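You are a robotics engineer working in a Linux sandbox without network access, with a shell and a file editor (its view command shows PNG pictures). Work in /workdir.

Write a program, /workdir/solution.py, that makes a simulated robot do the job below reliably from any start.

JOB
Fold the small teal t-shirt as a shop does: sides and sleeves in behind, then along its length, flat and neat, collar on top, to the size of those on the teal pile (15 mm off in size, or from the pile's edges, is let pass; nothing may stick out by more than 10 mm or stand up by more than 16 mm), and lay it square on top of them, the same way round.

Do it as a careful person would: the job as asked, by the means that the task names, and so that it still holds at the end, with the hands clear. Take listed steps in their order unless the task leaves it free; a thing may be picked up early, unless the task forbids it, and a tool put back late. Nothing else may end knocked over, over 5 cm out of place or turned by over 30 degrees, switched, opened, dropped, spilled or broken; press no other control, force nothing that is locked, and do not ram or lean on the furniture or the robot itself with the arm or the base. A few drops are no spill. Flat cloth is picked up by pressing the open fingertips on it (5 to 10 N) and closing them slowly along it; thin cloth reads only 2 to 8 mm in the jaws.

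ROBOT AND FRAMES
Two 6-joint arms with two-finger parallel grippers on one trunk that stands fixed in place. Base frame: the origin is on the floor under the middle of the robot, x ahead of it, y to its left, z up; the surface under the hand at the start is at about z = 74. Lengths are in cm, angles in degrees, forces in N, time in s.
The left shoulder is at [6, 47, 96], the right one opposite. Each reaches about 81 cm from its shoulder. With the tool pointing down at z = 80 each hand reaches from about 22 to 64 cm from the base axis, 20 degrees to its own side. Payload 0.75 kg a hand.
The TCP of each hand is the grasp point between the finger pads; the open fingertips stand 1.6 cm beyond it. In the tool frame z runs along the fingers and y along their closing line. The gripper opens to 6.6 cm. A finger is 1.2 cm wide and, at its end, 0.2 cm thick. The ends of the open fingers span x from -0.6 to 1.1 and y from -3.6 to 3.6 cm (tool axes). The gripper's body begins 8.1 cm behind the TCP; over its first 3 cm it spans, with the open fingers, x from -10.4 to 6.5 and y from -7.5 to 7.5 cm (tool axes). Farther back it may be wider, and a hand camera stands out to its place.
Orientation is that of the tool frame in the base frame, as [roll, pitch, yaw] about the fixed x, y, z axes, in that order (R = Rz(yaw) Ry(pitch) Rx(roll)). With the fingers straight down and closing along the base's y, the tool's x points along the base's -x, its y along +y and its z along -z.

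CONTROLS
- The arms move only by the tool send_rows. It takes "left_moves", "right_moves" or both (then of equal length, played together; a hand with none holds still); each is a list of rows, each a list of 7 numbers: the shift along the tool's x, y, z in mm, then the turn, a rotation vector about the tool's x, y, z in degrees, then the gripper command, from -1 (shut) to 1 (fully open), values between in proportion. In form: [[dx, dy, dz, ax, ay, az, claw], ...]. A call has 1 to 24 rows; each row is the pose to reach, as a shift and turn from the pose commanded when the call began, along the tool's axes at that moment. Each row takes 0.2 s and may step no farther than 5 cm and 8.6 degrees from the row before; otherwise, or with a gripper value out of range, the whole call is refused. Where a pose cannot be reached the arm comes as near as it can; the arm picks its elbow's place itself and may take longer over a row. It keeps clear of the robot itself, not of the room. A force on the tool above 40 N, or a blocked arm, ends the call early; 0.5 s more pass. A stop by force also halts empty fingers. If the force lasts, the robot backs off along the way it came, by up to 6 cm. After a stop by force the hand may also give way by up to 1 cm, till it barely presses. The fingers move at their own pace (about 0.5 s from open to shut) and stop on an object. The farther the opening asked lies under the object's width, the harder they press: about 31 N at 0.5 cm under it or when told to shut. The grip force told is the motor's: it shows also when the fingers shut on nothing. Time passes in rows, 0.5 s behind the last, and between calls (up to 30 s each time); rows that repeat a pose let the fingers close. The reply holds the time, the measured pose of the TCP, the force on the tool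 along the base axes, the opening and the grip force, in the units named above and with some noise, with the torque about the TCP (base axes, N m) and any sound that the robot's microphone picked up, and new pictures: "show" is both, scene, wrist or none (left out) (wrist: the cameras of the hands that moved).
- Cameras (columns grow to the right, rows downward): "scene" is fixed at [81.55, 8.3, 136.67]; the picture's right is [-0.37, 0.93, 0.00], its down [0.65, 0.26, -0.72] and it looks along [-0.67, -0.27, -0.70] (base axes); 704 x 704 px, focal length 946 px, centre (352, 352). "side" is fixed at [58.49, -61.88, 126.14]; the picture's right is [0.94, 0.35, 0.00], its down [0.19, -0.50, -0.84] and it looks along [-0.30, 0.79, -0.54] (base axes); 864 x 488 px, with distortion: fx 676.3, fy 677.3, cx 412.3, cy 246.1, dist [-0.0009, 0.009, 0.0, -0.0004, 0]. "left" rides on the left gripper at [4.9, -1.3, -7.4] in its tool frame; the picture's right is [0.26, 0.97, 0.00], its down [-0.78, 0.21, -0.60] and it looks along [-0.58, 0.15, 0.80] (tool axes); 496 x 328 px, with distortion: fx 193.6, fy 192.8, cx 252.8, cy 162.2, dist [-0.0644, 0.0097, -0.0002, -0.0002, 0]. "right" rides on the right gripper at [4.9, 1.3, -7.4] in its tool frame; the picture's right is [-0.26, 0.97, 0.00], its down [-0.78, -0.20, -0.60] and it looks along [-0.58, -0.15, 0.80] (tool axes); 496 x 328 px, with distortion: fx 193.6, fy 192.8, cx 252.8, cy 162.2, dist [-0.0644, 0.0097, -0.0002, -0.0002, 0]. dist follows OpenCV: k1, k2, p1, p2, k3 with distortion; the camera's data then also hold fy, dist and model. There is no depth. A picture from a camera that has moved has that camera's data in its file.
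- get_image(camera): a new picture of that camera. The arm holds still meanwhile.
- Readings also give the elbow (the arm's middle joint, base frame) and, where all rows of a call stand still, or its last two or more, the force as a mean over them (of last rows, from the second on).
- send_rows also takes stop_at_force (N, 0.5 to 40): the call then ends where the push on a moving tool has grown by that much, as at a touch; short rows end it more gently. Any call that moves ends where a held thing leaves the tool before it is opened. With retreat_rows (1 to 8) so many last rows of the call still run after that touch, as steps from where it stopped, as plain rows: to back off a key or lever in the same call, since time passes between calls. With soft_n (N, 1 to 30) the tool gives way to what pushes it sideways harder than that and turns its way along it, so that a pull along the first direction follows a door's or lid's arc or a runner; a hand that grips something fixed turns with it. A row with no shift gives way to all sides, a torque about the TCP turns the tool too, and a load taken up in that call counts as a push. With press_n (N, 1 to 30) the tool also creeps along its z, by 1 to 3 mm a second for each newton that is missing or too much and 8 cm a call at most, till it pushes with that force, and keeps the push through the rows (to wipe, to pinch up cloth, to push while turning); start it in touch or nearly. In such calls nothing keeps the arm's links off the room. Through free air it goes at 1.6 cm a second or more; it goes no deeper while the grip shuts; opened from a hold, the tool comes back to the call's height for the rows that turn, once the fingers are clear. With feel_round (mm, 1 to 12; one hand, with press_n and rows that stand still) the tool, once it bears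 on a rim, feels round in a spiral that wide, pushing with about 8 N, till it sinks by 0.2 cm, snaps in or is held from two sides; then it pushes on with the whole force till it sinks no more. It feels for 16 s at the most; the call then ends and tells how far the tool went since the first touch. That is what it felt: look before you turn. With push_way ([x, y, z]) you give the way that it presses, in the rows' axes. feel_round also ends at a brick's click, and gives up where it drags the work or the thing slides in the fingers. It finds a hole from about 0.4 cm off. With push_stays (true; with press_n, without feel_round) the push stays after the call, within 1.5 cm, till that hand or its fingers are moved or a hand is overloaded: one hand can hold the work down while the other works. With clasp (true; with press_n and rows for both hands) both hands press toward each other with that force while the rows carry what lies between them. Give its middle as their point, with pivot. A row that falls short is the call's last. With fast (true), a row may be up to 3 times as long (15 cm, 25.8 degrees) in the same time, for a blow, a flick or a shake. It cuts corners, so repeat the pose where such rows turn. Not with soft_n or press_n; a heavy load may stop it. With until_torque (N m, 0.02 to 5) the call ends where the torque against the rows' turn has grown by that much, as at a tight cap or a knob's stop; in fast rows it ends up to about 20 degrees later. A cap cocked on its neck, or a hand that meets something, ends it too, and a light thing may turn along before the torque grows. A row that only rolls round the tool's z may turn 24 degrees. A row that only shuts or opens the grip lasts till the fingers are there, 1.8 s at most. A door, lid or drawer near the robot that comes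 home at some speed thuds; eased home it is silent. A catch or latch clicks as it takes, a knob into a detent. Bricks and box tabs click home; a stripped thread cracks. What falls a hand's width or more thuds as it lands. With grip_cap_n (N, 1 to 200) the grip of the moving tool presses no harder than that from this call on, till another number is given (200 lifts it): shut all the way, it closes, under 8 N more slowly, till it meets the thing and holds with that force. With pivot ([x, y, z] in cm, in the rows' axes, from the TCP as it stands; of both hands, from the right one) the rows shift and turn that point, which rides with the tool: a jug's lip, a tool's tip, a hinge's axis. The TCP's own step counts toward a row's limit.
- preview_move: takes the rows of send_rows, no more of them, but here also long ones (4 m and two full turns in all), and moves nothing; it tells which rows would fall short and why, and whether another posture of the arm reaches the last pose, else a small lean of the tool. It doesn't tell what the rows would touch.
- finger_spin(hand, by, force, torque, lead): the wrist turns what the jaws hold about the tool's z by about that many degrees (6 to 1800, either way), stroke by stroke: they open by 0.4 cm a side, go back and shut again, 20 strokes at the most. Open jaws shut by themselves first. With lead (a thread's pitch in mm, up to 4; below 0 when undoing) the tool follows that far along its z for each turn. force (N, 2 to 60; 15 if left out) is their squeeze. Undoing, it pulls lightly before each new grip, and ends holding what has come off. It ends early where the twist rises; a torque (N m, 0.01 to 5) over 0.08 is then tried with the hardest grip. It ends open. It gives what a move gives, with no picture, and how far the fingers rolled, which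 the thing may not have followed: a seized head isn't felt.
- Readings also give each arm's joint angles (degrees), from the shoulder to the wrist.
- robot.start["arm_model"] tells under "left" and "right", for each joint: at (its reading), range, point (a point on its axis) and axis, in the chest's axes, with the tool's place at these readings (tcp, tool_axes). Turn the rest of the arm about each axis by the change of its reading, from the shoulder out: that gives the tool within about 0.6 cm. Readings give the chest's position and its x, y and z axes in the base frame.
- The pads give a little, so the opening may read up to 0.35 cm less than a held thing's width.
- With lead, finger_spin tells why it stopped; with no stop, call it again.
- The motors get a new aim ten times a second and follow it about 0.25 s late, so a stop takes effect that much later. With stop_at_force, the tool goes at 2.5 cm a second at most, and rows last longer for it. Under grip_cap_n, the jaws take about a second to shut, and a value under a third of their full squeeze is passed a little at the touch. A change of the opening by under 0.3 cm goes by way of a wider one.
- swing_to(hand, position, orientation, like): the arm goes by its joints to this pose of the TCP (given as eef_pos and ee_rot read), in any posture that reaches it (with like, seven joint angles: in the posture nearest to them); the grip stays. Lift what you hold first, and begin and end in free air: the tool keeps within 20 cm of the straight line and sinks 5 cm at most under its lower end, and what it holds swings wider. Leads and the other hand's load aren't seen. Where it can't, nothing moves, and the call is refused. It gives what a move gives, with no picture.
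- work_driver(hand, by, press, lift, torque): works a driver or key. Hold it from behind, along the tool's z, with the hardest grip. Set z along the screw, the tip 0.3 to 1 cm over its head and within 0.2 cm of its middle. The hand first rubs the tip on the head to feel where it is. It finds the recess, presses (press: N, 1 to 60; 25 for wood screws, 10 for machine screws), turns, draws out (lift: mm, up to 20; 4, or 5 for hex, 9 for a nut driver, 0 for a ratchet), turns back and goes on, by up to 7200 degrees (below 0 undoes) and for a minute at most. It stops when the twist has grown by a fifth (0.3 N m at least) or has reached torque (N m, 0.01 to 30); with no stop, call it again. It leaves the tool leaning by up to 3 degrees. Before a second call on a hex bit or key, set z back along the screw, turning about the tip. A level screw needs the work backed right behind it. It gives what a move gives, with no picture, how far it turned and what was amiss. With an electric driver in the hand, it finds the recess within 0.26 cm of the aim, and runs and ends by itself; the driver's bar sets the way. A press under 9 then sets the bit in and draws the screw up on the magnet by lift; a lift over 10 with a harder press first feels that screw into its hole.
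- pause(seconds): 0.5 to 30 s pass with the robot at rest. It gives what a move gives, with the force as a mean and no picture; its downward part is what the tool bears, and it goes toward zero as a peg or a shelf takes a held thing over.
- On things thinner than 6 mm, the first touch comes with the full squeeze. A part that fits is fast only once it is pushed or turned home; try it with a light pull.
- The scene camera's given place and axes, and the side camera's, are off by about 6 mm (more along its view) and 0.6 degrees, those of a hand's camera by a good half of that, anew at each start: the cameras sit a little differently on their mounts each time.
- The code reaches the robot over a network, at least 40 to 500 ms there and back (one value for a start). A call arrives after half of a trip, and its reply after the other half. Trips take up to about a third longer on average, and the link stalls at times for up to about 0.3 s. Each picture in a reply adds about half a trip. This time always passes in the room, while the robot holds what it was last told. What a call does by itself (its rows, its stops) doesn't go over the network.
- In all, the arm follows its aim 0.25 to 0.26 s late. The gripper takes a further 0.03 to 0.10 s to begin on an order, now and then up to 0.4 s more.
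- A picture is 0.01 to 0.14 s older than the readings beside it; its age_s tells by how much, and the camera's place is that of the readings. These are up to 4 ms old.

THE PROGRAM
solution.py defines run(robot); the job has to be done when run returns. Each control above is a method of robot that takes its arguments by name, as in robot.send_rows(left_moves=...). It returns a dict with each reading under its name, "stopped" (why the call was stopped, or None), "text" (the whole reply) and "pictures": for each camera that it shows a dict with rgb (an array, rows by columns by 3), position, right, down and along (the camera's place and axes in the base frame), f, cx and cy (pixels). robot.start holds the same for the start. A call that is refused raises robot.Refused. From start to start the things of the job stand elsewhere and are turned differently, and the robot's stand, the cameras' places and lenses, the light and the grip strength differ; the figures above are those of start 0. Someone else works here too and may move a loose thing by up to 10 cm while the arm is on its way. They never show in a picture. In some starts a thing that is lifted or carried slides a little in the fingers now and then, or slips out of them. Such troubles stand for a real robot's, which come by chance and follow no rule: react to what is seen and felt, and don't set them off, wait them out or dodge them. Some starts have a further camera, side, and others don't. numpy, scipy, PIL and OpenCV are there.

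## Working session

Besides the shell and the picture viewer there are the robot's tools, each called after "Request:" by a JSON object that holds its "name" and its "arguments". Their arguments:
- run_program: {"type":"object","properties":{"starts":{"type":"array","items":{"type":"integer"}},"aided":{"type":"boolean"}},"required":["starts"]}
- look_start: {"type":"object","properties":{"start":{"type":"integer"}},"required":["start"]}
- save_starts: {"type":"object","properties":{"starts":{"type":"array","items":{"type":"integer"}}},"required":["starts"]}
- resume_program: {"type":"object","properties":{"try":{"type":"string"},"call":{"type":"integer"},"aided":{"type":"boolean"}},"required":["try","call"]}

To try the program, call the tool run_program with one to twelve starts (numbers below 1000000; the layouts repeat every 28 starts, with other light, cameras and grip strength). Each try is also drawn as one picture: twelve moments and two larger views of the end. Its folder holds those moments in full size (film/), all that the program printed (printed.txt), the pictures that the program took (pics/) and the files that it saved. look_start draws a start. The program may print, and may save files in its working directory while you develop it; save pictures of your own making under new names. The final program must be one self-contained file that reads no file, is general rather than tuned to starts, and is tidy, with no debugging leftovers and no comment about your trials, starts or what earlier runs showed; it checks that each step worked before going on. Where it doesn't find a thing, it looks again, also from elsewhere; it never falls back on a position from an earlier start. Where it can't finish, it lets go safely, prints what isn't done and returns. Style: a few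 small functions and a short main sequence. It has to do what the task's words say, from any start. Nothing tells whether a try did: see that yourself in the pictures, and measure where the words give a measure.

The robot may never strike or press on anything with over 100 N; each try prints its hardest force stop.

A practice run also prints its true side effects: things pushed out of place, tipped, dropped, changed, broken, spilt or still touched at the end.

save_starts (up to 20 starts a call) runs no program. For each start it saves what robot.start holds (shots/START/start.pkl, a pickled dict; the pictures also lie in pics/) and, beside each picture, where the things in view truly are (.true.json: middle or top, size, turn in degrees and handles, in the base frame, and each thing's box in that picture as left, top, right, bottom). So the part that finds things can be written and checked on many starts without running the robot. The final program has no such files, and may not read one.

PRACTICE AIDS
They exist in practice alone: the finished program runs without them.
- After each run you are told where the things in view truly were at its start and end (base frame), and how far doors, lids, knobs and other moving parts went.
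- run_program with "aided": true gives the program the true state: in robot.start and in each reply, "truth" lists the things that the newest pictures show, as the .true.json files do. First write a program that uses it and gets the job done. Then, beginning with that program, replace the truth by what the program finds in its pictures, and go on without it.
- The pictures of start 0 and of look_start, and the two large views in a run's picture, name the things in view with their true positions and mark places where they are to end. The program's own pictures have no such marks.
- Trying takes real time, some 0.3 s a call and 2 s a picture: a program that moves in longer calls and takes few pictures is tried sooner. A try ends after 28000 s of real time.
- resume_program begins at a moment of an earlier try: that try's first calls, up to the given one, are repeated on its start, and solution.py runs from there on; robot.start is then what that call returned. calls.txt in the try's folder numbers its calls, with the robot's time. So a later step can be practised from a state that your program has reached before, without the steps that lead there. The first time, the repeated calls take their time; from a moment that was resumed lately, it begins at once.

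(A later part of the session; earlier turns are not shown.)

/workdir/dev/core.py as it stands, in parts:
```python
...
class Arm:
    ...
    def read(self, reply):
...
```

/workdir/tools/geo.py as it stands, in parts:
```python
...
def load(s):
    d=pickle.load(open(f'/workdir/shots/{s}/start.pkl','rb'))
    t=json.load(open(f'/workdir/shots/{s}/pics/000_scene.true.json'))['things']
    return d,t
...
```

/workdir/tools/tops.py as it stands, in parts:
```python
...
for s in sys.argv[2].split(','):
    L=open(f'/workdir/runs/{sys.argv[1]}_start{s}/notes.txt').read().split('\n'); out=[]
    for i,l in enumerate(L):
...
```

```bash
cd /workdir && cat dev/harness.py dev/v18.py tools/build.py tools/show.py; ls tools dev runs | head -150
```

```text
# ---------------------------------------------------------------- practice harness
import pickle, time, traceback, base64
RESUME = None
KEYS = {0: [49.9, -12.0, 43.7, -49.2], 1: [42.5, -3.0, 34.5, -43.9], 2: [44.9, -7.0, 33.1, -36.4], 3: [44.9, -2.0, 35.8, -37.5], 4: [41.0, 2.0, 33.9, -37.0], 5: [44.9, 3.0, 44.8, -35.6], 6: [40.3, -1.3, 31.0, -42.5], 7: [44.9, -7.0, 40.0, -40.5], 8: [43.6, -1.8, 35.0, -37.4], 9: [39.9, -12.0, 34.9, -47.1], 10: [44.9, -2.0, 40.2, -38.5], 11: [40.7, 2.9, 29.6, -37.3], 12: [44.9, -2.0, 45.5, -37.9], 13: [44.9, -12.0, 44.8, -47.9], 14: [40.9, 4.0, 32.7, -37.7], 15: [45.1, -7.7, 42.1, -48.8], 16: [39.3, 1.5, 43.1, -39.7], 17: [39.6, -6.1, 35.9, -47.8], 18: [39.9, -7.0, 37.3, -43.3], 19: [39.9, -7.0, 30.1, -37.5], 20: [42.3, -2.2, 31.5, -41.1], 21: [39.9, -2.0, 36.7, -40.5], 22: [47.0, -10.9, 34.7, -52.2], 23: [47.4, 5.2, 39.6, -36.6], 24: [47.1, -8.6, 43.6, -45.5], 25: [49.9, -12.0, 50.4, -49.1], 26: [44.9, -2.0, 36.0, -37.2], 27: [39.9, -12.0, 32.7, -47.5]}
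LOG, NOTES, T0 = [], [], time.time()
def note(*a):
    NOTES.append(f"[{len([l for l in LOG if l[0] == 'call'])} {time.time() - T0:.0f}s] " + " ".join(str(np.round(x, 2).tolist()) if isinstance(x, (np.ndarray, float)) else str(x) for x in a))
    open("notes.txt", "w").write("\n".join(NOTES) + "\n")
class Spy:
    def __init__(self, robot):
        self.robot, self.start, self.Refused = robot, robot.start, robot.Refused
        self.truth = robot.start.get("truth"); self.last = robot.start
    def __getattr__(self, name):
        def call(**kw):
            r = getattr(self.robot, name)(**kw)
            self.truth = r.get("truth") or self.truth
            if "clock" in r: self.last = r
            LOG.append(("call", name, kw, {k: v for k, v in r.items() if k != "pictures"}, time.time() - T0))
            if r["stopped"] or "short" in r["text"]: note("!!", r["stopped"], [l for l in r["text"].split("\n") if "short" in l])
            return r
        return call
def layout(robot):
    t = robot.start["truth"]
    return min(KEYS, key=lambda i: np.abs(np.array(KEYS[i]) - (t[0]["centre"][:2] + t[1]["centre"][:2])).sum())
_look = Hands.look
def look_logged(self, name):
    v = _look(self, name); LOG.append(("view", v, len([l for l in LOG if l[0] == 'call']))); return v
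Hands.look = look_logged
def mark(hands, tag, *cams, **state):
    LOG.append(("mark", tag))
    for c in cams:
        if c in SIDE: hands.look(c)
        else:
            try: hands.robot.get_image(camera=c)
            except hands.robot.Refused: pass
    r = hands.robot.last
    note(tag, "t", r.get("clock"), *[x for a in hands.arms.values() for x in (a.name[0], a.tip()[0], "err", a.tip()[0] - a.goal[0], "gap", a.gap, "Fz", r[a.name + "_wrist_force"][2])])
    for t in hands.robot.truth or []:
        if (cams or tag[:3] == "fit") and "neck" in t: note("      truth", t["own_corners"], t["neck"], t["top_z"])
    if tag in ("fit pile", "shoved", "placed", "fit stack", "done"): note("      pile", [t["centre"] + [round(t["yaw"] + 90, 1)] for t in hands.robot.truth or [] if "neck" not in t])
    LOG.append(("state", tag, len([l for l in LOG if l[0] == 'call']), {n: dict(a.__dict__) for n, a in hands.arms.items()}, state))
def dump():
    out = [("view", l[1].arm.name, {k: v for k, v in l[1].picture.items()}, l[1].q, l[1].arm.error, np.isnan(l[1].red), l[2]) if l[0] == "view" else l for l in LOG]
    pickle.dump(out, open("log.pkl", "wb"))
def run(robot):
    try: experiment(Spy(robot))
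    except Exception: note(traceback.format_exc()); print(traceback.format_exc()[-300:])
    finally: note("end"); dump()
def DRY(robot):
    Grip.find_edge = lambda self, view: None
    real, t = search, robot.start["truth"][1]
    globals()["search"] = lambda views, shape, guess, reach, turns: real(views, shape, guess, reach, turns) if reach == 30 else np.r_[t["centre"][:2], t["yaw"] + 90] if reach == 25 else guess
def resumed(robot):
    hands = Hands.__new__(Hands); hands.robot = robot; hands.arms = {}
    for n, d in RESUME[1].items():
        hands.arms[n] = Arm.__new__(Arm); hands.arms[n].__dict__.update(d)
    return hands
T = [(7.5, 6.5, 2), (7.5, 3.5, 2), (0, 5, 3), (-6.5, 4, 2)]
VAR = {8: dict(pitch=12), 5: dict(hb=1.8, tb=2.3), 0: dict(tpats=T), 15: dict(hb=1.8, hu=2.0, tb=4), 23: dict(follow=1.6, tv=7.3), 20: dict(hb=1.8, tpats=T, pitch=12),
       25: dict(sb=1.3, eh=3), 27: dict(follow=1.0, tv=5.5), 11: dict(force=3, end=-12), 22: dict(hu=1.0, lh=115, tb=2.3, pitch=12), 4: dict(sb=2.0, tpats=T, tb=4), 12: dict(hb=2.6, lb=1.8, pitch=20)}
"""build.py parts(comma, in dev/) [RUN_START tag] [k=v ...]: writes solution.py, with the program's state at that tag for resume_program."""
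import sys,pickle,base64
args=[a for a in sys.argv[2:] if '=' not in a]; kv=[a for a in sys.argv[2:] if '=' in a]
src=''.join(open(f'/workdir/dev/{p}.py').read() for p in ['core','steps','harness']+sys.argv[1].split(','))
if args:
    log=pickle.load(open('/workdir/runs/'+args[0].replace('_','_start',1)+'/log.pkl','rb'))
    st=[l for l in log if l[0]=='state' and l[1]==args[1]][-1]
    src+=f'\nRESUME = pickle.loads(base64.b64decode({base64.b64encode(pickle.dumps((st[1],st[3],st[4])))!r}))\n'; print('resume at call',st[2]+len(open('/workdir/runs/'+args[0].replace('_','_start',1)+'/calls.txt').readlines())-sum(l[0]=='call' for l in log))
src+=f'\nP.update({", ".join(kv)})\n'
open('/workdir/solution.py','w').write(src)
"""show.py out cols width RUNPREFIX starts(comma) items...   item: ov:TAG (top-down mosaic) | TAG:cam[@x0,y0,x1,y1] | TAG:fix@x,y,z,r (best fixed camera, cropped round a point)"""
import sys,pickle,glob,json,os,numpy as np,cv2
sys.path[:0]=['/workdir/dev','/workdir/tools']
import core as C
from geo import proj,grid
def loadrun(d):
    log=pickle.load(open(d+'/log.pkl','rb')); st=[l for l in log if l[0]=='state'][-1][3]; arms={}
    for n in st: arms[n]=C.Arm.__new__(C.Arm); arms[n].__dict__.update(st[n])
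    V={}; tag='start'; S={}; gaps={n:6.6 for n in arms}; n=0; start={}
    for l in log:
        if l[0]=='mark':
            tag=l[1]
            while tag in start: tag+='+'
            start[tag]=n
        if l[0]=='call':
            n+=1
            if 'clock' in l[3]: gaps={h:l[3][h+'_finger_gap'] for h in arms}
        if l[0]=='state': S[tag]=(start[tag],l[2],l[3],l[4])
        if l[0]=='view': a=arms[l[1]]; a.q=l[3]; a.gap=gaps[l[1]]; V.setdefault(tag,[]).append(C.View(a,l[2]))
    calls=[l for l in log if l[0]=='call']; F={}
    for cam in ('side','scene'):
        idx=[i+1 for i,l in enumerate(calls) if l[1]=='get_image' and l[2]['camera']==cam]; files=sorted(glob.glob(f'{d}/pics/*_{cam}.png'))[-len(idx):]
        for f,i in zip(files,idx):
            for t,s in S.items():
                if s[0]<i<=s[1]: F.setdefault(t,{})[cam]=f
    return V,S,F,log
def mosaic(views,x=(20,72),y=(-27,27),k=8,z=74.5,f=np.zeros(3)):
    X,Y=np.meshgrid(np.arange(x[1],x[0],-1/k),np.arange(y[1],y[0],-1/k),indexing='ij'); P=C.place(f,np.stack([X,Y,X*0+z-74],-1)); acc=0; W=1e-9
    for v in views:
        uv=v.pixels(P).astype(np.float32); ok=cv2.distanceTransform(np.pad(~np.isnan(v.red),1).astype(np.uint8),cv2.DIST_L2,3)[1:-1,1:-1].clip(0,15)
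        pos,_=v.camera(); w=cv2.remap(ok,uv[...,0],uv[...,1],cv2.INTER_LINEAR)*((pos[2]-z)/np.linalg.norm(P-pos,axis=-1))**30
        acc=acc+w[...,None]*cv2.remap(v.picture['rgb'],uv[...,0],uv[...,1],cv2.INTER_CUBIC); W=W+w
    return grid((acc/W[...,None]).astype(np.uint8),x,y,k)
if __name__=='__main__':
    out,cols,w,pre,starts=sys.argv[1],int(sys.argv[2]),int(sys.argv[3]),sys.argv[4],sys.argv[5]; ims=[]
    for s in starts.split(','):
        V,S,F,log=loadrun(f'/workdir/runs/{pre}_start{s}' if '_' not in s else '/workdir/runs/'+s.replace('_','_start'))
        for it in sys.argv[6:]:
            it,_,arg=it.partition('@'); arg=list(map(float,arg.split(','))) if arg else None; a,b=it.split(':')
            try:
                if a=='ov':
                    arg=arg or [20,72,-27,27,74.3]; k=w/(arg[3]-arg[2]); im=np.ascontiguousarray(mosaic(V[b],arg[0:2],arg[2:4],k,arg[4]))
                    st=S.get('fit'+b[2:],[0,0,0,{}])[3]; o=st.get('outline', C.place(st['fit'],C.mirrored(C.HALF_SHIRT)) if len(st.get('fit',''))==3 else None)
                    if o is not None and 'NOFIT' not in os.environ:
                        for p in C.along_outline(o,C.point_counts(o)//2+1)[0]: cv2.circle(im,(int((arg[3]-p[1])*k),int((arg[1]-p[0])*k)),1,(255,0,255),-1)
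                elif a=='fr':
                    st=S.get('fit'+b[2:],[0,0,0,{}])[3]; f=S['ready'][3]['pile'] if 'stack' in b else st.get('x',np.array([26.5,0,0])); arg=arg or [-14,14,-14,14,7.3 if 'stack' in b else 1]; k=w/(arg[3]-arg[2])
                    im=np.ascontiguousarray(mosaic(V[b],arg[0:2],arg[2:4],k,74+arg[4],f))
                    if 'stack' in b: cv2.rectangle(im,(int((arg[3]-9)*k),int((arg[1]-9.95)*k)),(int((arg[3]+9)*k),int((arg[1]+9.95)*k)),(255,0,255),1)
                elif b in('left','right'):
                    im=[v for v in V[a] if v.arm.name==b][0].picture['rgb']
                    if arg: c=list(map(int,arg)); im=im[c[1]:c[3],c[0]:c[2]]
                else:
                    best=None
                    for cam,f in F[a].items():
                        if b not in('fix',cam): continue
                        c=json.load(open(f[:-3]+'json')); im=cv2.imread(f)[...,::-1]; sc=0
                        if arg:
                            u=proj(c,np.array(arg[:3])); r=arg[3]*c['f']/np.linalg.norm(np.array(arg[:3])-c['position']); M=np.array([[w/2/r,0,w/2-u[0]*w/2/r],[0,w/2/r,w*.375-u[1]*w/2/r]])
                            im=cv2.warpAffine(np.ascontiguousarray(im),M,(w,int(w*.75)),flags=cv2.INTER_CUBIC); g=im.astype(float); sc=((g[...,1:].mean(-1)-g[...,0])/(g.sum(-1)+25)>0.09).mean()
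                        if best is None or sc>best[0]: best=sc,im
                    im=best[1]
            except (KeyError,IndexError,TypeError): im=np.zeros((w//2,w,3),np.uint8)
            im=cv2.resize(np.ascontiguousarray(im),(w,int(im.shape[0]*w/im.shape[1])),interpolation=cv2.INTER_AREA if w<im.shape[1] else cv2.INTER_CUBIC)
            im=(im*min(1.8,235/max(1,np.percentile(im[...,1],97)))).clip(0,255).astype(np.uint8)
            cv2.putText(im,f'{s} {it}',(22,24),0,0.45,(255,40,40),1); ims.append(im)
    rows=[]
    for i in range(0,len(ims),cols):
        r=ims[i:i+cols]; h=max(x.shape[0] for x in r)
        rows.append(np.hstack([np.pad(x,((0,h-x.shape[0]),(0,0),(0,0))) for x in r]+[np.zeros((h,w,3),np.uint8)]*(cols-len(r))))
    cv2.imwrite(out,np.vstack(rows)[...,::-1])
dev:
core.py
harness.py
old
steps.py
v17.py
v18.py

runs:
002_start0
004_start3
005_start0
005_start1
005_start13
005_start19
006_start0
006_start13
006_start14
006_start19
006_start22
006_start3
006_start8
006_start9
007_start0
007_start13
007_start9
008_start1
008_start10
008_start12
008_start13
008_start2
008_start20
008_start23
008_start26
008_start3
008_start5
008_start7
008_start8
009_start1
009_start10
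009_start12
009_start13
009_start2
009_start20
009_start23
009_start26
009_start3
009_start5
009_start7
009_start8
010_start0
010_start1
010_start10
010_start12
010_start2
010_start20
010_start26
010_start3
010_start5
010_start7
010_start8
010_start9
011_start8
012_start8
013_start8
014_start8
015_start8
016_start8
017_start0
017_start11
017_start15
017_start16
017_start20
017_start22
017_start23
017_start25
017_start27
017_start4
017_start5
017_start8
018_start0
018_start11
018_start12
018_start15
018_start20
018_start22
018_start23
018_start25
018_start27
018_start4
018_start5
018_start8

tools:
build.py
cal1.py
cal2.py
cal3.py
cal4.py
cal5.py
dry.py
fit0.py
gaps.py
geo.py
jm.py
mont.py
off1.py
ov.py
pile0.py
pile1.py
pinches.py
room.py
shoves.py
show.py
stiff.py
t1.py
tops.py
```

```bash
cd /workdir && python3 tools/show.py /tmp/a.png 6 300 x 017_8,017_23,017_25,017_4,018_20,018_15,018_8,018_5,018_25,018_22,018_4,018_12 'fr:ov turned+' 'fr:ov stack@-14,14,-14,14,7.7' && cat runs/018_start20/printed.txt | tail -20; ls runs/018_start20; cat runs/018_start20/notes.txt | tail -30 | cut -c1-260
```

```text
calls.txt
film
film.png
log.pkl
notes.txt
pics
printed.txt
solution.py
[249 2986s]       truth [[44.7, -10.0, 79.4], [44.4, -24.5, 80.2], [40.8, -13.4, 81.3], [42.7, -21.4, 82.5]] [46.9, -18.7, 75.8] 94.2
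[253 3068s] placed t 371.1 l [29.38, -10.82, 81.62] err [0.89, 0.16, -0.28] gap 0.46 Fz 7.3 r [29.15, -23.68, 82.32] err [0.24, 0.29, 0.42] gap 0.69 Fz 4.1
[253 3068s]       truth [[42.8, -9.3, 80.6], [42.7, -24.4, 80.7], [39.2, -13.1, 80.7], [38.8, -21.4, 81.6]] [46.1, -18.8, 80.2] 84.0
[253 3068s]       pile [[36.1, -17.3, 79.1, 2.0], [35.5, -17.0, 77.0, 3.0], [36.0, -17.4, 75.0, 2.0]]
[258 3117s] poured t 377.1 l [36.16, -3.3, 84.06] err [-0.09, -0.08, -0.04] gap 6.55 Fz 3.3 r [37.15, -31.1, 84.06] err [0.01, 0.11, -0.04] gap 6.58 Fz 3.5
[258 3117s]       truth [[42.8, -9.2, 80.6], [42.7, -24.3, 80.6], [39.1, -13.1, 80.6], [38.8, -21.2, 81.5]] [45.8, -18.1, 80.3] 83.3
[262 3219s] pat t 387.8 l [29.16, -10.58, 81.55] err [0.18, -0.12, -0.35] gap 2.02 Fz 7.0 r [29.46, -24.32, 80.95] err [0.04, 0.13, -0.95] gap 1.93 Fz 9.1
[266 3329s] pat t 396.1 l [29.07, -13.71, 81.43] err [-0.0, -0.25, -0.47] gap 2.0 Fz 6.9 r [29.35, -21.45, 81.33] err [0.02, 0.0, -0.57] gap 1.98 Fz 7.5
[271 3363s] patted t 400.6 l [36.21, -3.54, 84.82] err [-0.04, -0.31, 0.72] gap 6.6 Fz 3.4 r [36.96, -31.2, 83.98] err [-0.18, 0.01, -0.12] gap 6.6 Fz 4.2
[271 3363s]       truth [[42.9, -9.3, 80.6], [42.7, -24.4, 80.6], [39.2, -13.1, 80.6], [38.7, -21.3, 81.5]] [45.6, -18.3, 80.3] 83.1
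[273 3369s] ov stack t 406.8 l [37.94, 32.02, 99.79] err [-0.06, 0.02, -0.21] gap 6.6 Fz -5.3 r [37.95, -31.97, 100.02] err [-0.05, 0.03, 0.02] gap 6.6 Fz -3.0
[279 3386s] fit stack [36.05, -17.09, -1.1, 10.09, 8.07, 10.53] [0.66] guess [36.7, -17.22, 1.83] start [36.7, -17.22, -4.17]
[280 3388s] fit stack t 419.5 l [37.98, 32.0, 100.07] err [-0.02, -0.0, 0.07] gap 6.6 Fz -0.6 r [34.2, -10.87, 92.67] err [-0.19, -0.01, -0.62] gap 6.6 Fz 0.0
[280 3388s]       truth [[42.9, -9.3, 80.6], [42.7, -24.4, 80.6], [39.2, -13.1, 80.6], [38.7, -21.3, 81.5]] [45.6, -18.3, 80.3] 83.1
[280 3388s]       pile [[36.1, -17.3, 79.1, 2.0], [35.5, -17.0, 77.0, 3.0], [36.0, -17.4, 75.0, 2.0]]
[283 3402s] beside t 430.3 l [37.97, 32.02, 100.19] err [-0.03, 0.02, 0.19] gap 6.6 Fz -2.9 r [39.11, -5.05, 75.04] err [-0.15, 0.02, -0.06] gap 6.6 Fz 2.2
[283 3402s]       truth [[42.9, -9.3, 80.6], [42.7, -24.4, 80.6], [39.2, -13.1, 80.6], [38.7, -21.3, 81.5]] [45.6, -18.3, 80.3] 83.1
[285 3463s] shoved t 436.8 l [38.0, 32.01, 100.24] err [-0.0, 0.01, 0.24] gap 6.6 Fz -1.1 r [34.11, -32.22, 74.75] err [0.06, 0.07, -0.35] gap 6.6 Fz -6.2
[285 3463s]       truth [[41.3, -34.9, 80.6], [38.1, -49.7, 80.5], [36.9, -37.9, 80.6], [34.8, -45.8, 81.5]] [42.2, -44.4, 80.3] 83.1
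[285 3463s]       pile [[32.4, -41.2, 77.0, -9.0], [32.7, -41.6, 75.0, -10.0], [33.0, -41.3, 79.1, -10.0]]
[285 3463s] along 2.52 goal [32.32, -41.14, -7.33]
[286 3467s] ov pile t 439.3 l [38.01, 32.03, 100.28] err [0.01, 0.03, 0.28] gap 6.6 Fz -1.2 r [34.06, -30.44, 89.93] err [-0.25, -0.13, -0.17] gap 6.6 Fz -4.8
[292 3483s] fit pile [33.18, -41.13, -12.2, 10.08, 8.2, 10.57] [0.63] guess [32.32, -41.14, -7.33] start [33.32, -41.14, -10.33]
[293 3486s] fit pile t 451.0 l [38.01, 32.03, 100.32] err [0.01, 0.03, 0.32] gap 6.6 Fz -0.6 r [29.98, -34.79, 93.31] err [-0.03, -0.0, 0.02] gap 6.6 Fz 0.4
[293 3486s]       truth [[41.3, -34.9, 80.6], [38.1, -49.7, 80.5], [36.9, -37.9, 80.6], [34.8, -45.8, 81.5]] [42.2, -44.4, 80.3] 83.1
[293 3486s]       pile [[33.0, -41.4, 79.1, -10.0], [32.4, -41.2, 77.0, -9.0], [32.7, -41.6, 75.0, -10.0]]
[296 3495s] done t 455.8 l [38.12, 31.96, 100.36] err [0.12, -0.04, 0.36] gap 6.6 Fz 2.9 r [37.99, -31.76, 100.04] err [-0.01, 0.24, 0.04] gap 6.6 Fz -2.8
[296 3495s]       truth [[41.3, -34.9, 80.6], [38.1, -49.7, 80.5], [36.9, -37.9, 80.6], [34.8, -45.8, 81.5]] [42.2, -44.4, 80.3] 83.1
[296 3495s]       pile [[33.0, -41.4, 79.1, -10.0], [32.4, -41.2, 77.0, -9.0], [32.7, -41.6, 75.0, -10.0]]
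[296 3495s] end
```

View /tmp/a.png

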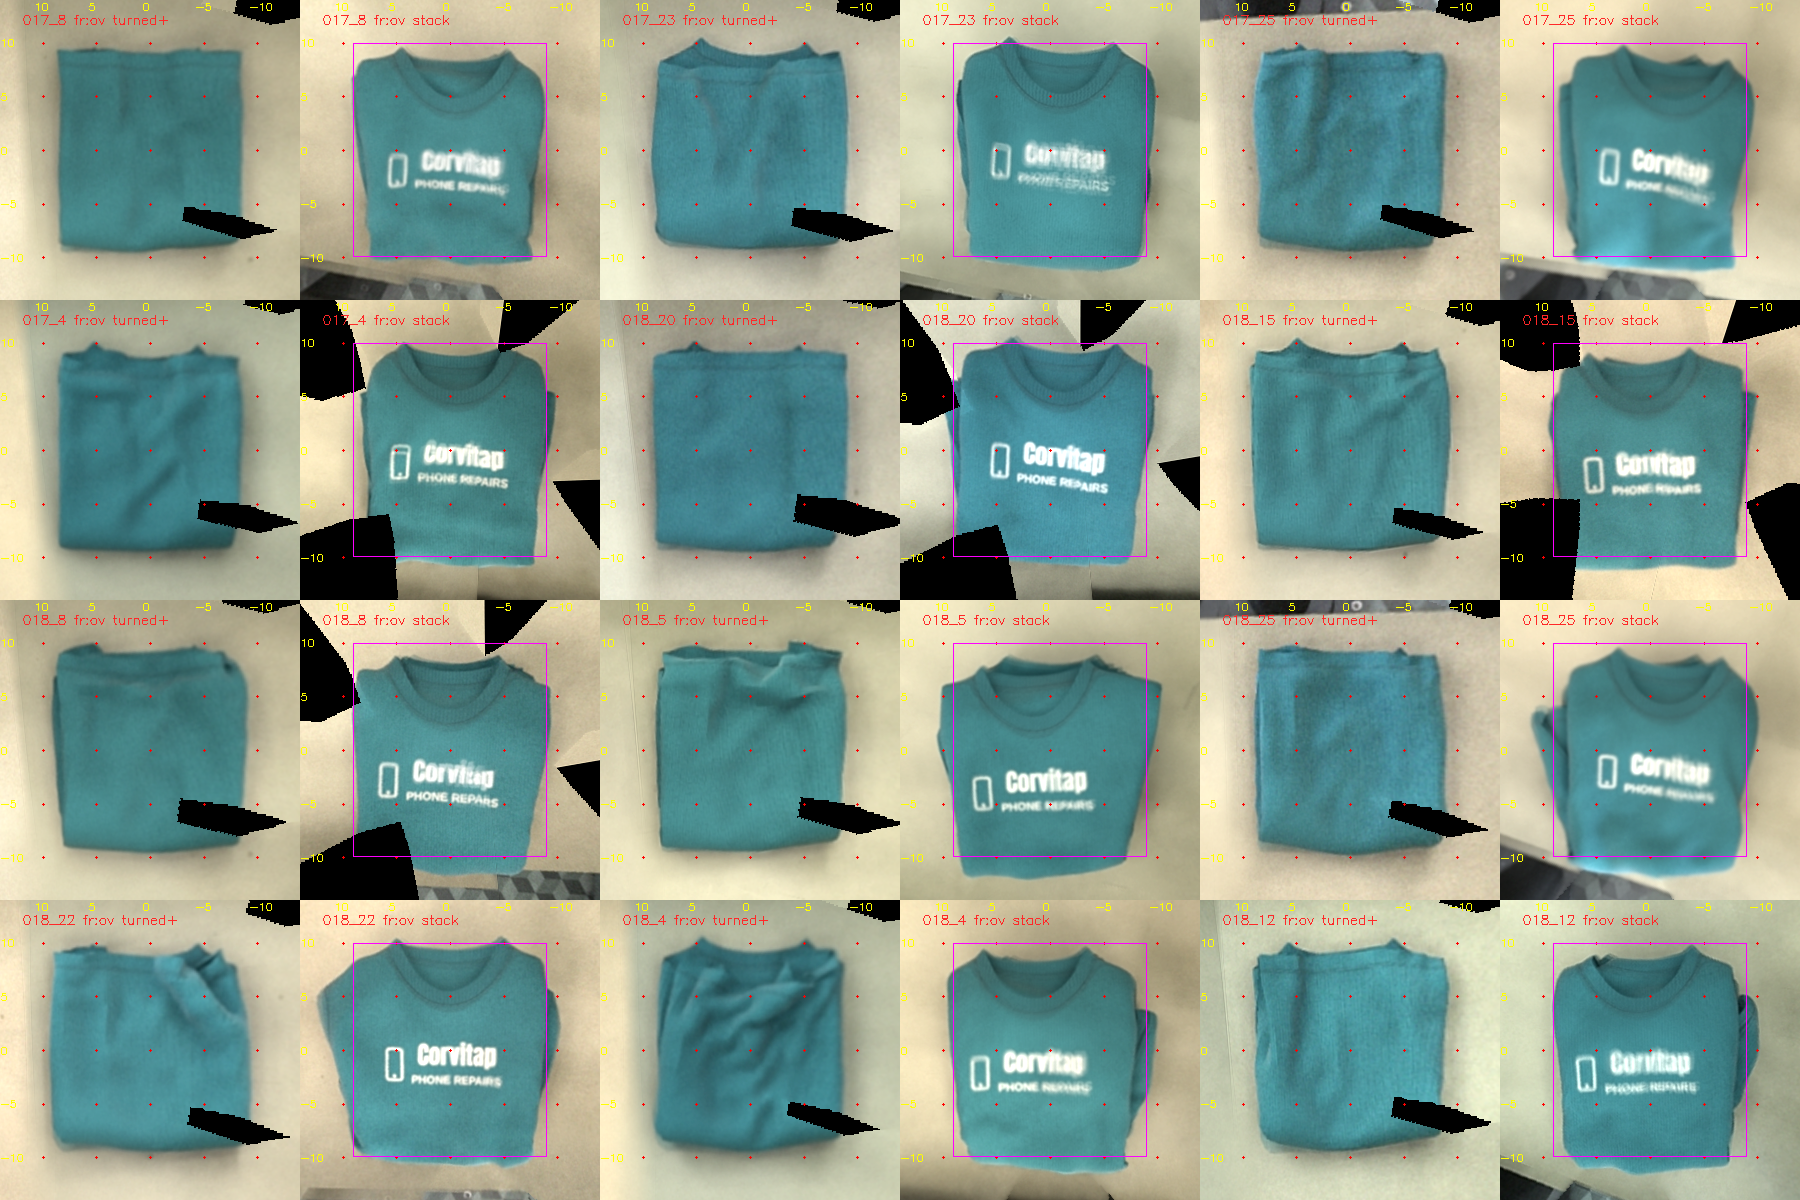

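```bash
cd /workdir && cat > tools/corners.py <<'E'
"""corners.py RUN starts tags: the shirt's own corners, in the frame neck->middle"""
import sys,pickle,numpy as np
for s in sys.argv[2].split(','):
    d=f'/workdir/runs/{sys.argv[1]}_start{s}' if '_' not in s else '/workdir/runs/'+s.replace('_','_start')
    log=pickle.load(open(d+'/log.pkl','rb')); t=None; out=[]
    for l in log:
        if l[0]=='call' and l[3].get('truth'):
            tt=[x for x in l[3]['truth'] if 'neck' in x]
            if tt: t=tt[0]
        if l[0]=='state' and l[1] in sys.argv[3].split(',') and t:
            c=np.array(t['own_corners']); out.append(f"{l[1][-6:]} {np.linalg.norm(c[0]-c[1]):4.1f}/{np.linalg.norm(c[2]-c[3]):4.1f}")
    print(s,' | '.join(out))
E
python3 tools/corners.py x 017_8,017_23,017_25,017_4,018_20,018_15,018_8,018_5,018_25,018_22,018_4,018_12,018_27 'fit shirt,fit side1,fit packet,hung,draped,placed'; python3 - <<'E'
import json,glob
print(open(glob.glob('/workdir/shots/0/**/*scene*.true.json',recursive=True)[0]).read()[:1500])
E
```

```text
017_8  shirt 30.1/46.0 |  side1  6.8/11.1 | packet  7.3/11.4 | hung  9.9/11.1 | draped 10.9/ 9.1 | placed 11.6/ 9.5
017_23  shirt 30.1/46.0 |  side1  8.3/ 8.5 | packet 10.1/ 8.7 | hung 10.2/ 8.2 | draped 14.2/ 7.1 | placed 14.9/ 7.5
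017_25  shirt 30.1/46.1 |  side1  8.0/12.5 | packet  8.5/12.7 | hung  9.9/10.3 | draped 10.8/ 9.7 | placed 11.4/10.3
017_4  shirt 30.1/45.9 |  side1  7.7/ 9.9 | packet  6.6/ 9.9 | hung 10.7/10.6 | draped 11.3/10.1 | placed 10.9/ 9.8
018_20  shirt 30.1/46.0 |  side1  9.7/ 8.3 | packet  9.8/ 8.5 | hung 13.0/ 8.6 | draped 14.5/ 8.3 | placed 15.1/ 8.4
018_15  shirt 30.1/45.8 |  shirt 30.0/45.9 |  side1  8.6/ 7.6 | packet  7.3/ 7.8 | hung 11.5/ 6.9 | draped 13.4/ 4.7 | placed 14.1/ 3.1
018_8  shirt 30.1/45.2 |  side1  9.5/ 5.9 | packet  8.5/ 6.1 | hung  8.5/ 6.3 | draped  9.5/ 5.3 | placed 10.3/ 5.3
018_5  shirt 30.1/45.9 |  side1  9.6/ 8.7 | packet  7.7/ 8.9 | hung 13.9/ 6.8 | draped 14.3/ 6.0 | placed 15.5/ 5.8
018_25  shirt 30.1/46.0 |  shirt 30.1/46.0 |  side1  8.4/10.3 | packet  6.4/10.4 | hung 12.0/10.0 | draped 15.7/ 8.5 | placed 18.4/ 8.2
018_22  shirt 30.0/46.0 |  side1 10.9/ 8.3 | packet 10.4/ 8.5 | hung 15.8/ 4.7 | draped 17.1/ 5.0 | placed 18.7/ 4.8
018_4  shirt 30.1/46.0 |  side1  7.9/ 7.5 | packet  6.8/ 7.7 | hung 12.4/ 7.9 | draped 13.7/ 7.8 | placed 15.3/ 7.7
018_12  shirt 30.1/46.0 |  side1  9.9/ 8.9 | packet 11.7/ 8.8 | hung 13.6/ 9.0 | draped 14.2/ 7.5 | placed 17.4/ 8.2
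018_27  shirt 30.0/45.6 |  shirt 30.1/45.8 |  shirt 30.1/45.9 |  side1 10.1/ 9.6 | packet  9.9/ 9.7 | hung 14.3/ 9.5 | draped 16.3/ 9.3 | placed 20.7/ 8.6
{"time_s": 0.0, "things": [{"name": "small teal t-shirt", "centre": [49.9, -12.0, 74.2], "corners": [[59.2, 11.4, 74.3], [28.9, 2.4, 74.3], [29.9, -27.8, 74.2], [60.8, -34.6, 74.3]], "top_z": 74.8, "own_corners": [[29.9, -27.8, 74.2], [28.9, 2.4, 74.3], [59.2, 11.4, 74.3], [60.8, -34.6, 74.3]], "lies_open": 1.0, "neck": [67.9, -11.4, 74.2], "box": [0, 367, 519, 704]}, {"name": "folded teal t-shirt", "centre": [43.7, -49.2, 79.1], "size": [18.0, 19.9, 2.0], "yaw": -101.0, "tilt": 0, "foot_top_z": [78.1, 80.1], "box": [0, 319, 27, 371]}, {"name": "folded teal t-shirt", "centre": [43.0, -49.2, 77.0], "size": [18.0, 19.9, 2.0], "yaw": -100.0, "tilt": 0, "foot_top_z": [75.8, 78.3], "box": [0, 342, 38, 392]}, {"name": "folded teal t-shirt", "centre": [43.5, -49.8, 75.0], "size": [18.0, 19.9, 2.0], "yaw": -102.0, "tilt": 0, "foot_top_z": [73.7, 76.2], "box": [0, 369, 34, 409]}]}
```

```bash
cd /workdir && python3 tools/show.py /tmp/a.png 4 450 x 017_8,018_20,018_22,018_25,018_12 'hung:side@44,-17,92,18' 'hung:left' 'draped:left' 'draped:right'
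```

```text
(no output)
```

View /tmp/a.png

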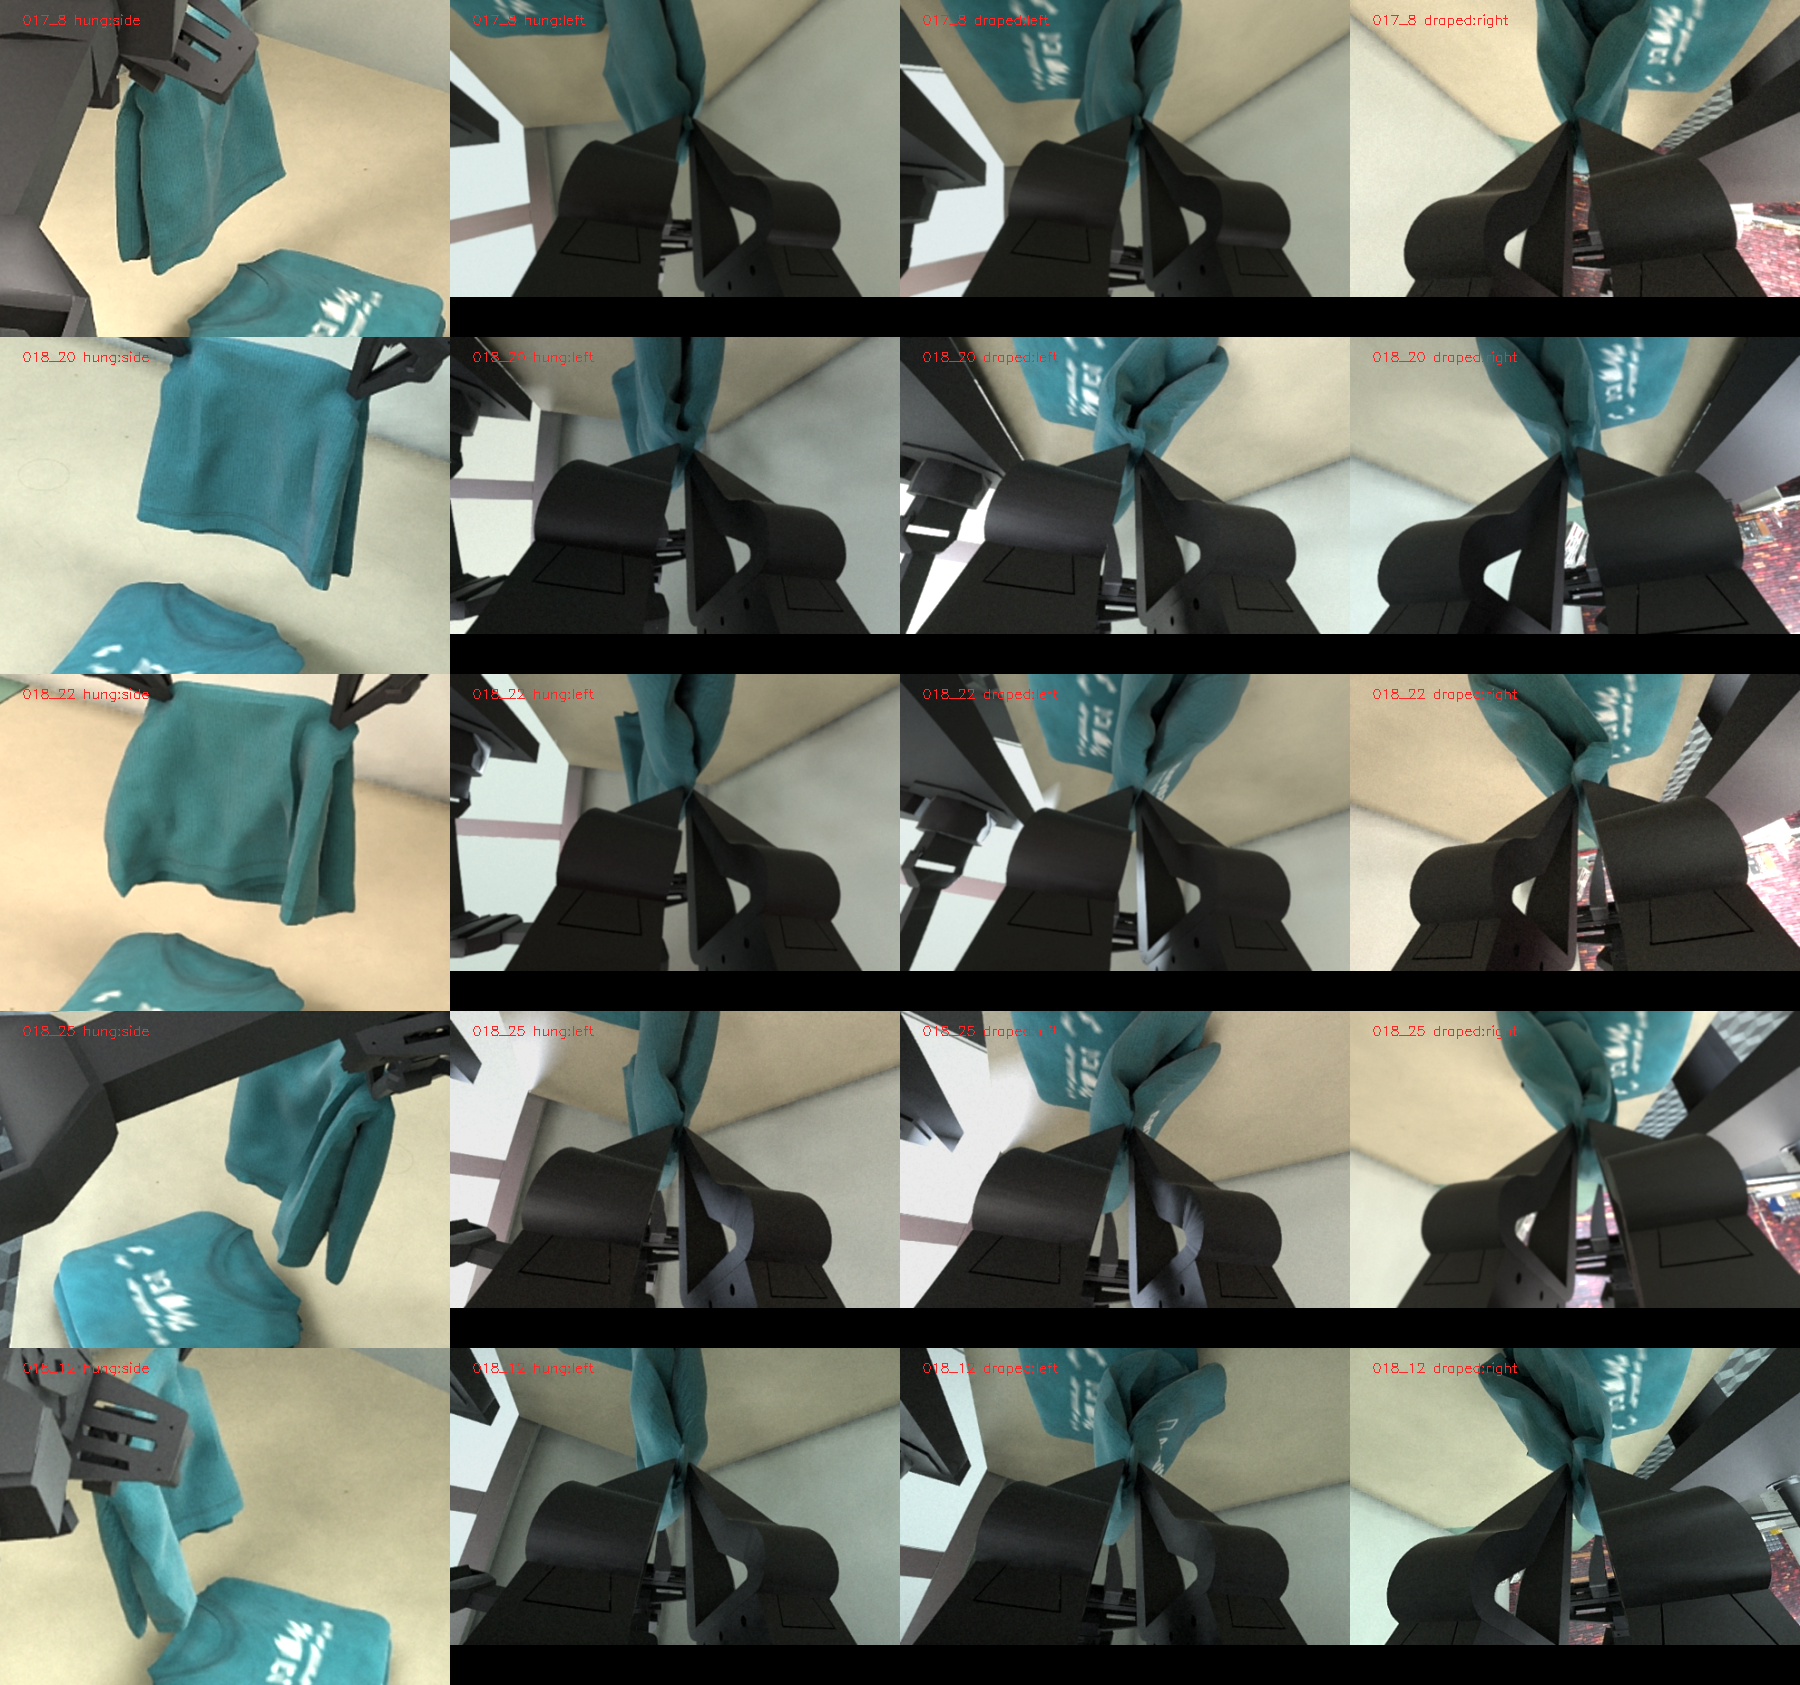

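```bash
cd /workdir && NOFIT=1 python3 tools/show.py /tmp/a.png 6 300 x 017_8,017_23,017_25,017_4,018_20,018_15,018_8,018_5,018_25,018_22,018_4,018_12 'fr:ov side1@-2,41,-13,13,0.7'; for d in runs/017_* runs/018_*; do echo $d $(grep -h "fit side1 \[" $d/notes.txt | sed 's/guess.*//;s/.*side1//') $(grep -h "fit packet \[" $d/notes.txt | sed 's/guess.*//;s/.*packet//'); done
```

```text
runs/017_start0 [26.31, -1.25, 1.52, 7.91, 7.88, 8.58, 7.8] [np.float64(1.0)] [58.2, -0.94, 4.23, 9.49, 8.2, 8.84] [np.float64(0.86)]
runs/017_start11 [25.85, 0.44, 1.08, 8.11, 8.57, 7.96, 8.01] [np.float64(0.96)]
runs/017_start15 [25.73, -1.59, 1.66, 8.6, 7.93, 6.79, 9.12] [np.float64(0.6)] [27.12, -4.88, 8.14, 5.12, 9.09, 9.27, 8.89] [np.float64(0.58)]
runs/017_start16 [25.03, -0.54, 1.89, 7.62, 7.72, 7.04, 8.35] [np.float64(0.82)] [55.1, 0.31, 5.73, 9.67, 8.07, 8.15] [np.float64(0.94)]
runs/017_start20 [25.66, -1.73, 2.42, 7.61, 7.37, 8.72, 8.14] [np.float64(0.93)] [56.68, -0.18, 0.19, 9.54, 8.12, 7.95] [np.float64(0.86)]
runs/017_start22 [25.25, -1.3, 1.94, 7.45, 9.2, 6.84, 7.88] [np.float64(0.79)] [54.87, -1.82, 3.14, 9.92, 8.82, 9.47] [np.float64(0.71)]
runs/017_start23 [26.58, 0.68, -0.84, 8.25, 7.43, 9.09, 8.47] [np.float64(0.95)] [57.06, 0.63, -0.96, 9.01, 8.48, 9.31] [np.float64(0.84)]
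runs/017_start25 [26.6, -1.7, 2.37, 8.46, 7.26, 8.34, 7.81] [np.float64(1.0)] [56.85, -0.06, 3.21, 9.41, 7.99, 8.85] [np.float64(0.94)]
runs/017_start27 [26.04, -0.64, 0.49, 8.41, 7.96, 7.71, 8.09] [np.float64(0.78)] [55.78, -0.74, 2.07, 9.44, 8.58, 8.15] [np.float64(0.88)]
runs/017_start4 [26.05, 0.54, -0.79, 8.4, 8.04, 8.13, 8.17] [np.float64(1.0)] [56.96, 0.21, -2.22, 9.39, 8.05, 8.54] [np.float64(0.94)]
runs/017_start5 [25.54, -0.19, 1.86, 7.95, 7.92, 6.71, 9.31] [np.float64(0.84)] [55.19, 1.54, 2.32, 9.52, 8.49, 8.81] [np.float64(0.78)]
runs/017_start8 [25.87, -1.48, 2.11, 8.28, 7.98, 8.37, 8.04] [np.float64(1.0)] [56.97, -0.32, 1.12, 9.56, 8.21, 8.38] [np.float64(0.91)]
runs/018_start0 [26.42, -0.73, 2.17, 9.0, 8.23, 8.88, 8.31] [0.99] [56.98, 0.29, 2.26, 9.57, 8.56, 9.23] [0.86]
runs/018_start11 [25.67, -0.93, 3.31, 7.76, 8.51, 8.98, 8.68] [0.94] [55.9, 0.77, 3.6, 9.48, 8.84, 8.67] [0.9]
runs/018_start12 [26.6, 0.03, -0.23, 8.1, 7.66, 8.39, 8.31] [1.0] [57.19, 0.05, -6.38, 9.42, 8.09, 8.94] [0.87]
runs/018_start15 [26.31, -1.22, 2.38, 8.31, 8.08, 9.14, 9.22] [0.97] [56.64, 0.21, 4.14, 9.32, 8.59, 9.28] [0.86]
runs/018_start20 [25.98, -0.23, -0.14, 9.22, 8.15, 9.02, 8.16] [1.0] [56.61, -0.74, -0.62, 9.45, 8.5, 9.21] [0.94]
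runs/018_start22 [26.4, -0.79, 1.38, 8.4, 8.41, 8.79, 8.48] [0.89] [56.76, 0.05, -1.16, 9.47, 9.09, 8.67] [0.92]
runs/018_start23 [26.44, 1.54, -0.63, 8.83, 7.89, 8.6, 8.74] [0.96] [57.28, 1.35, -4.89, 9.26, 8.28, 9.57] [0.87]
runs/018_start25 [26.45, -0.41, 1.33, 9.22, 7.95, 7.64, 8.69] [1.0] [56.79, 0.47, 3.82, 9.31, 8.54, 8.57] [0.87]
runs/018_start27 [25.95, -0.32, 0.68, 9.09, 8.44, 9.55, 8.49] [0.97] [56.3, -0.21, -5.65, 9.26, 8.76, 9.3] [0.82]
runs/018_start4 [25.85, -0.45, 0.99, 7.78, 8.17, 8.34, 8.65] [0.92] [55.92, 0.3, 2.88, 9.26, 8.4, 8.6] [0.81]
runs/018_start5 [26.56, 1.23, -0.55, 8.54, 8.16, 9.35, 8.4] [0.99] [56.77, 1.16, -1.19, 9.48, 8.29, 8.66] [0.87]
runs/018_start8 [26.65, 0.39, 1.34, 8.97, 7.88, 8.11, 8.64] [0.95] [57.04, 1.27, 1.12, 9.27, 8.11, 9.22] [0.8]
```

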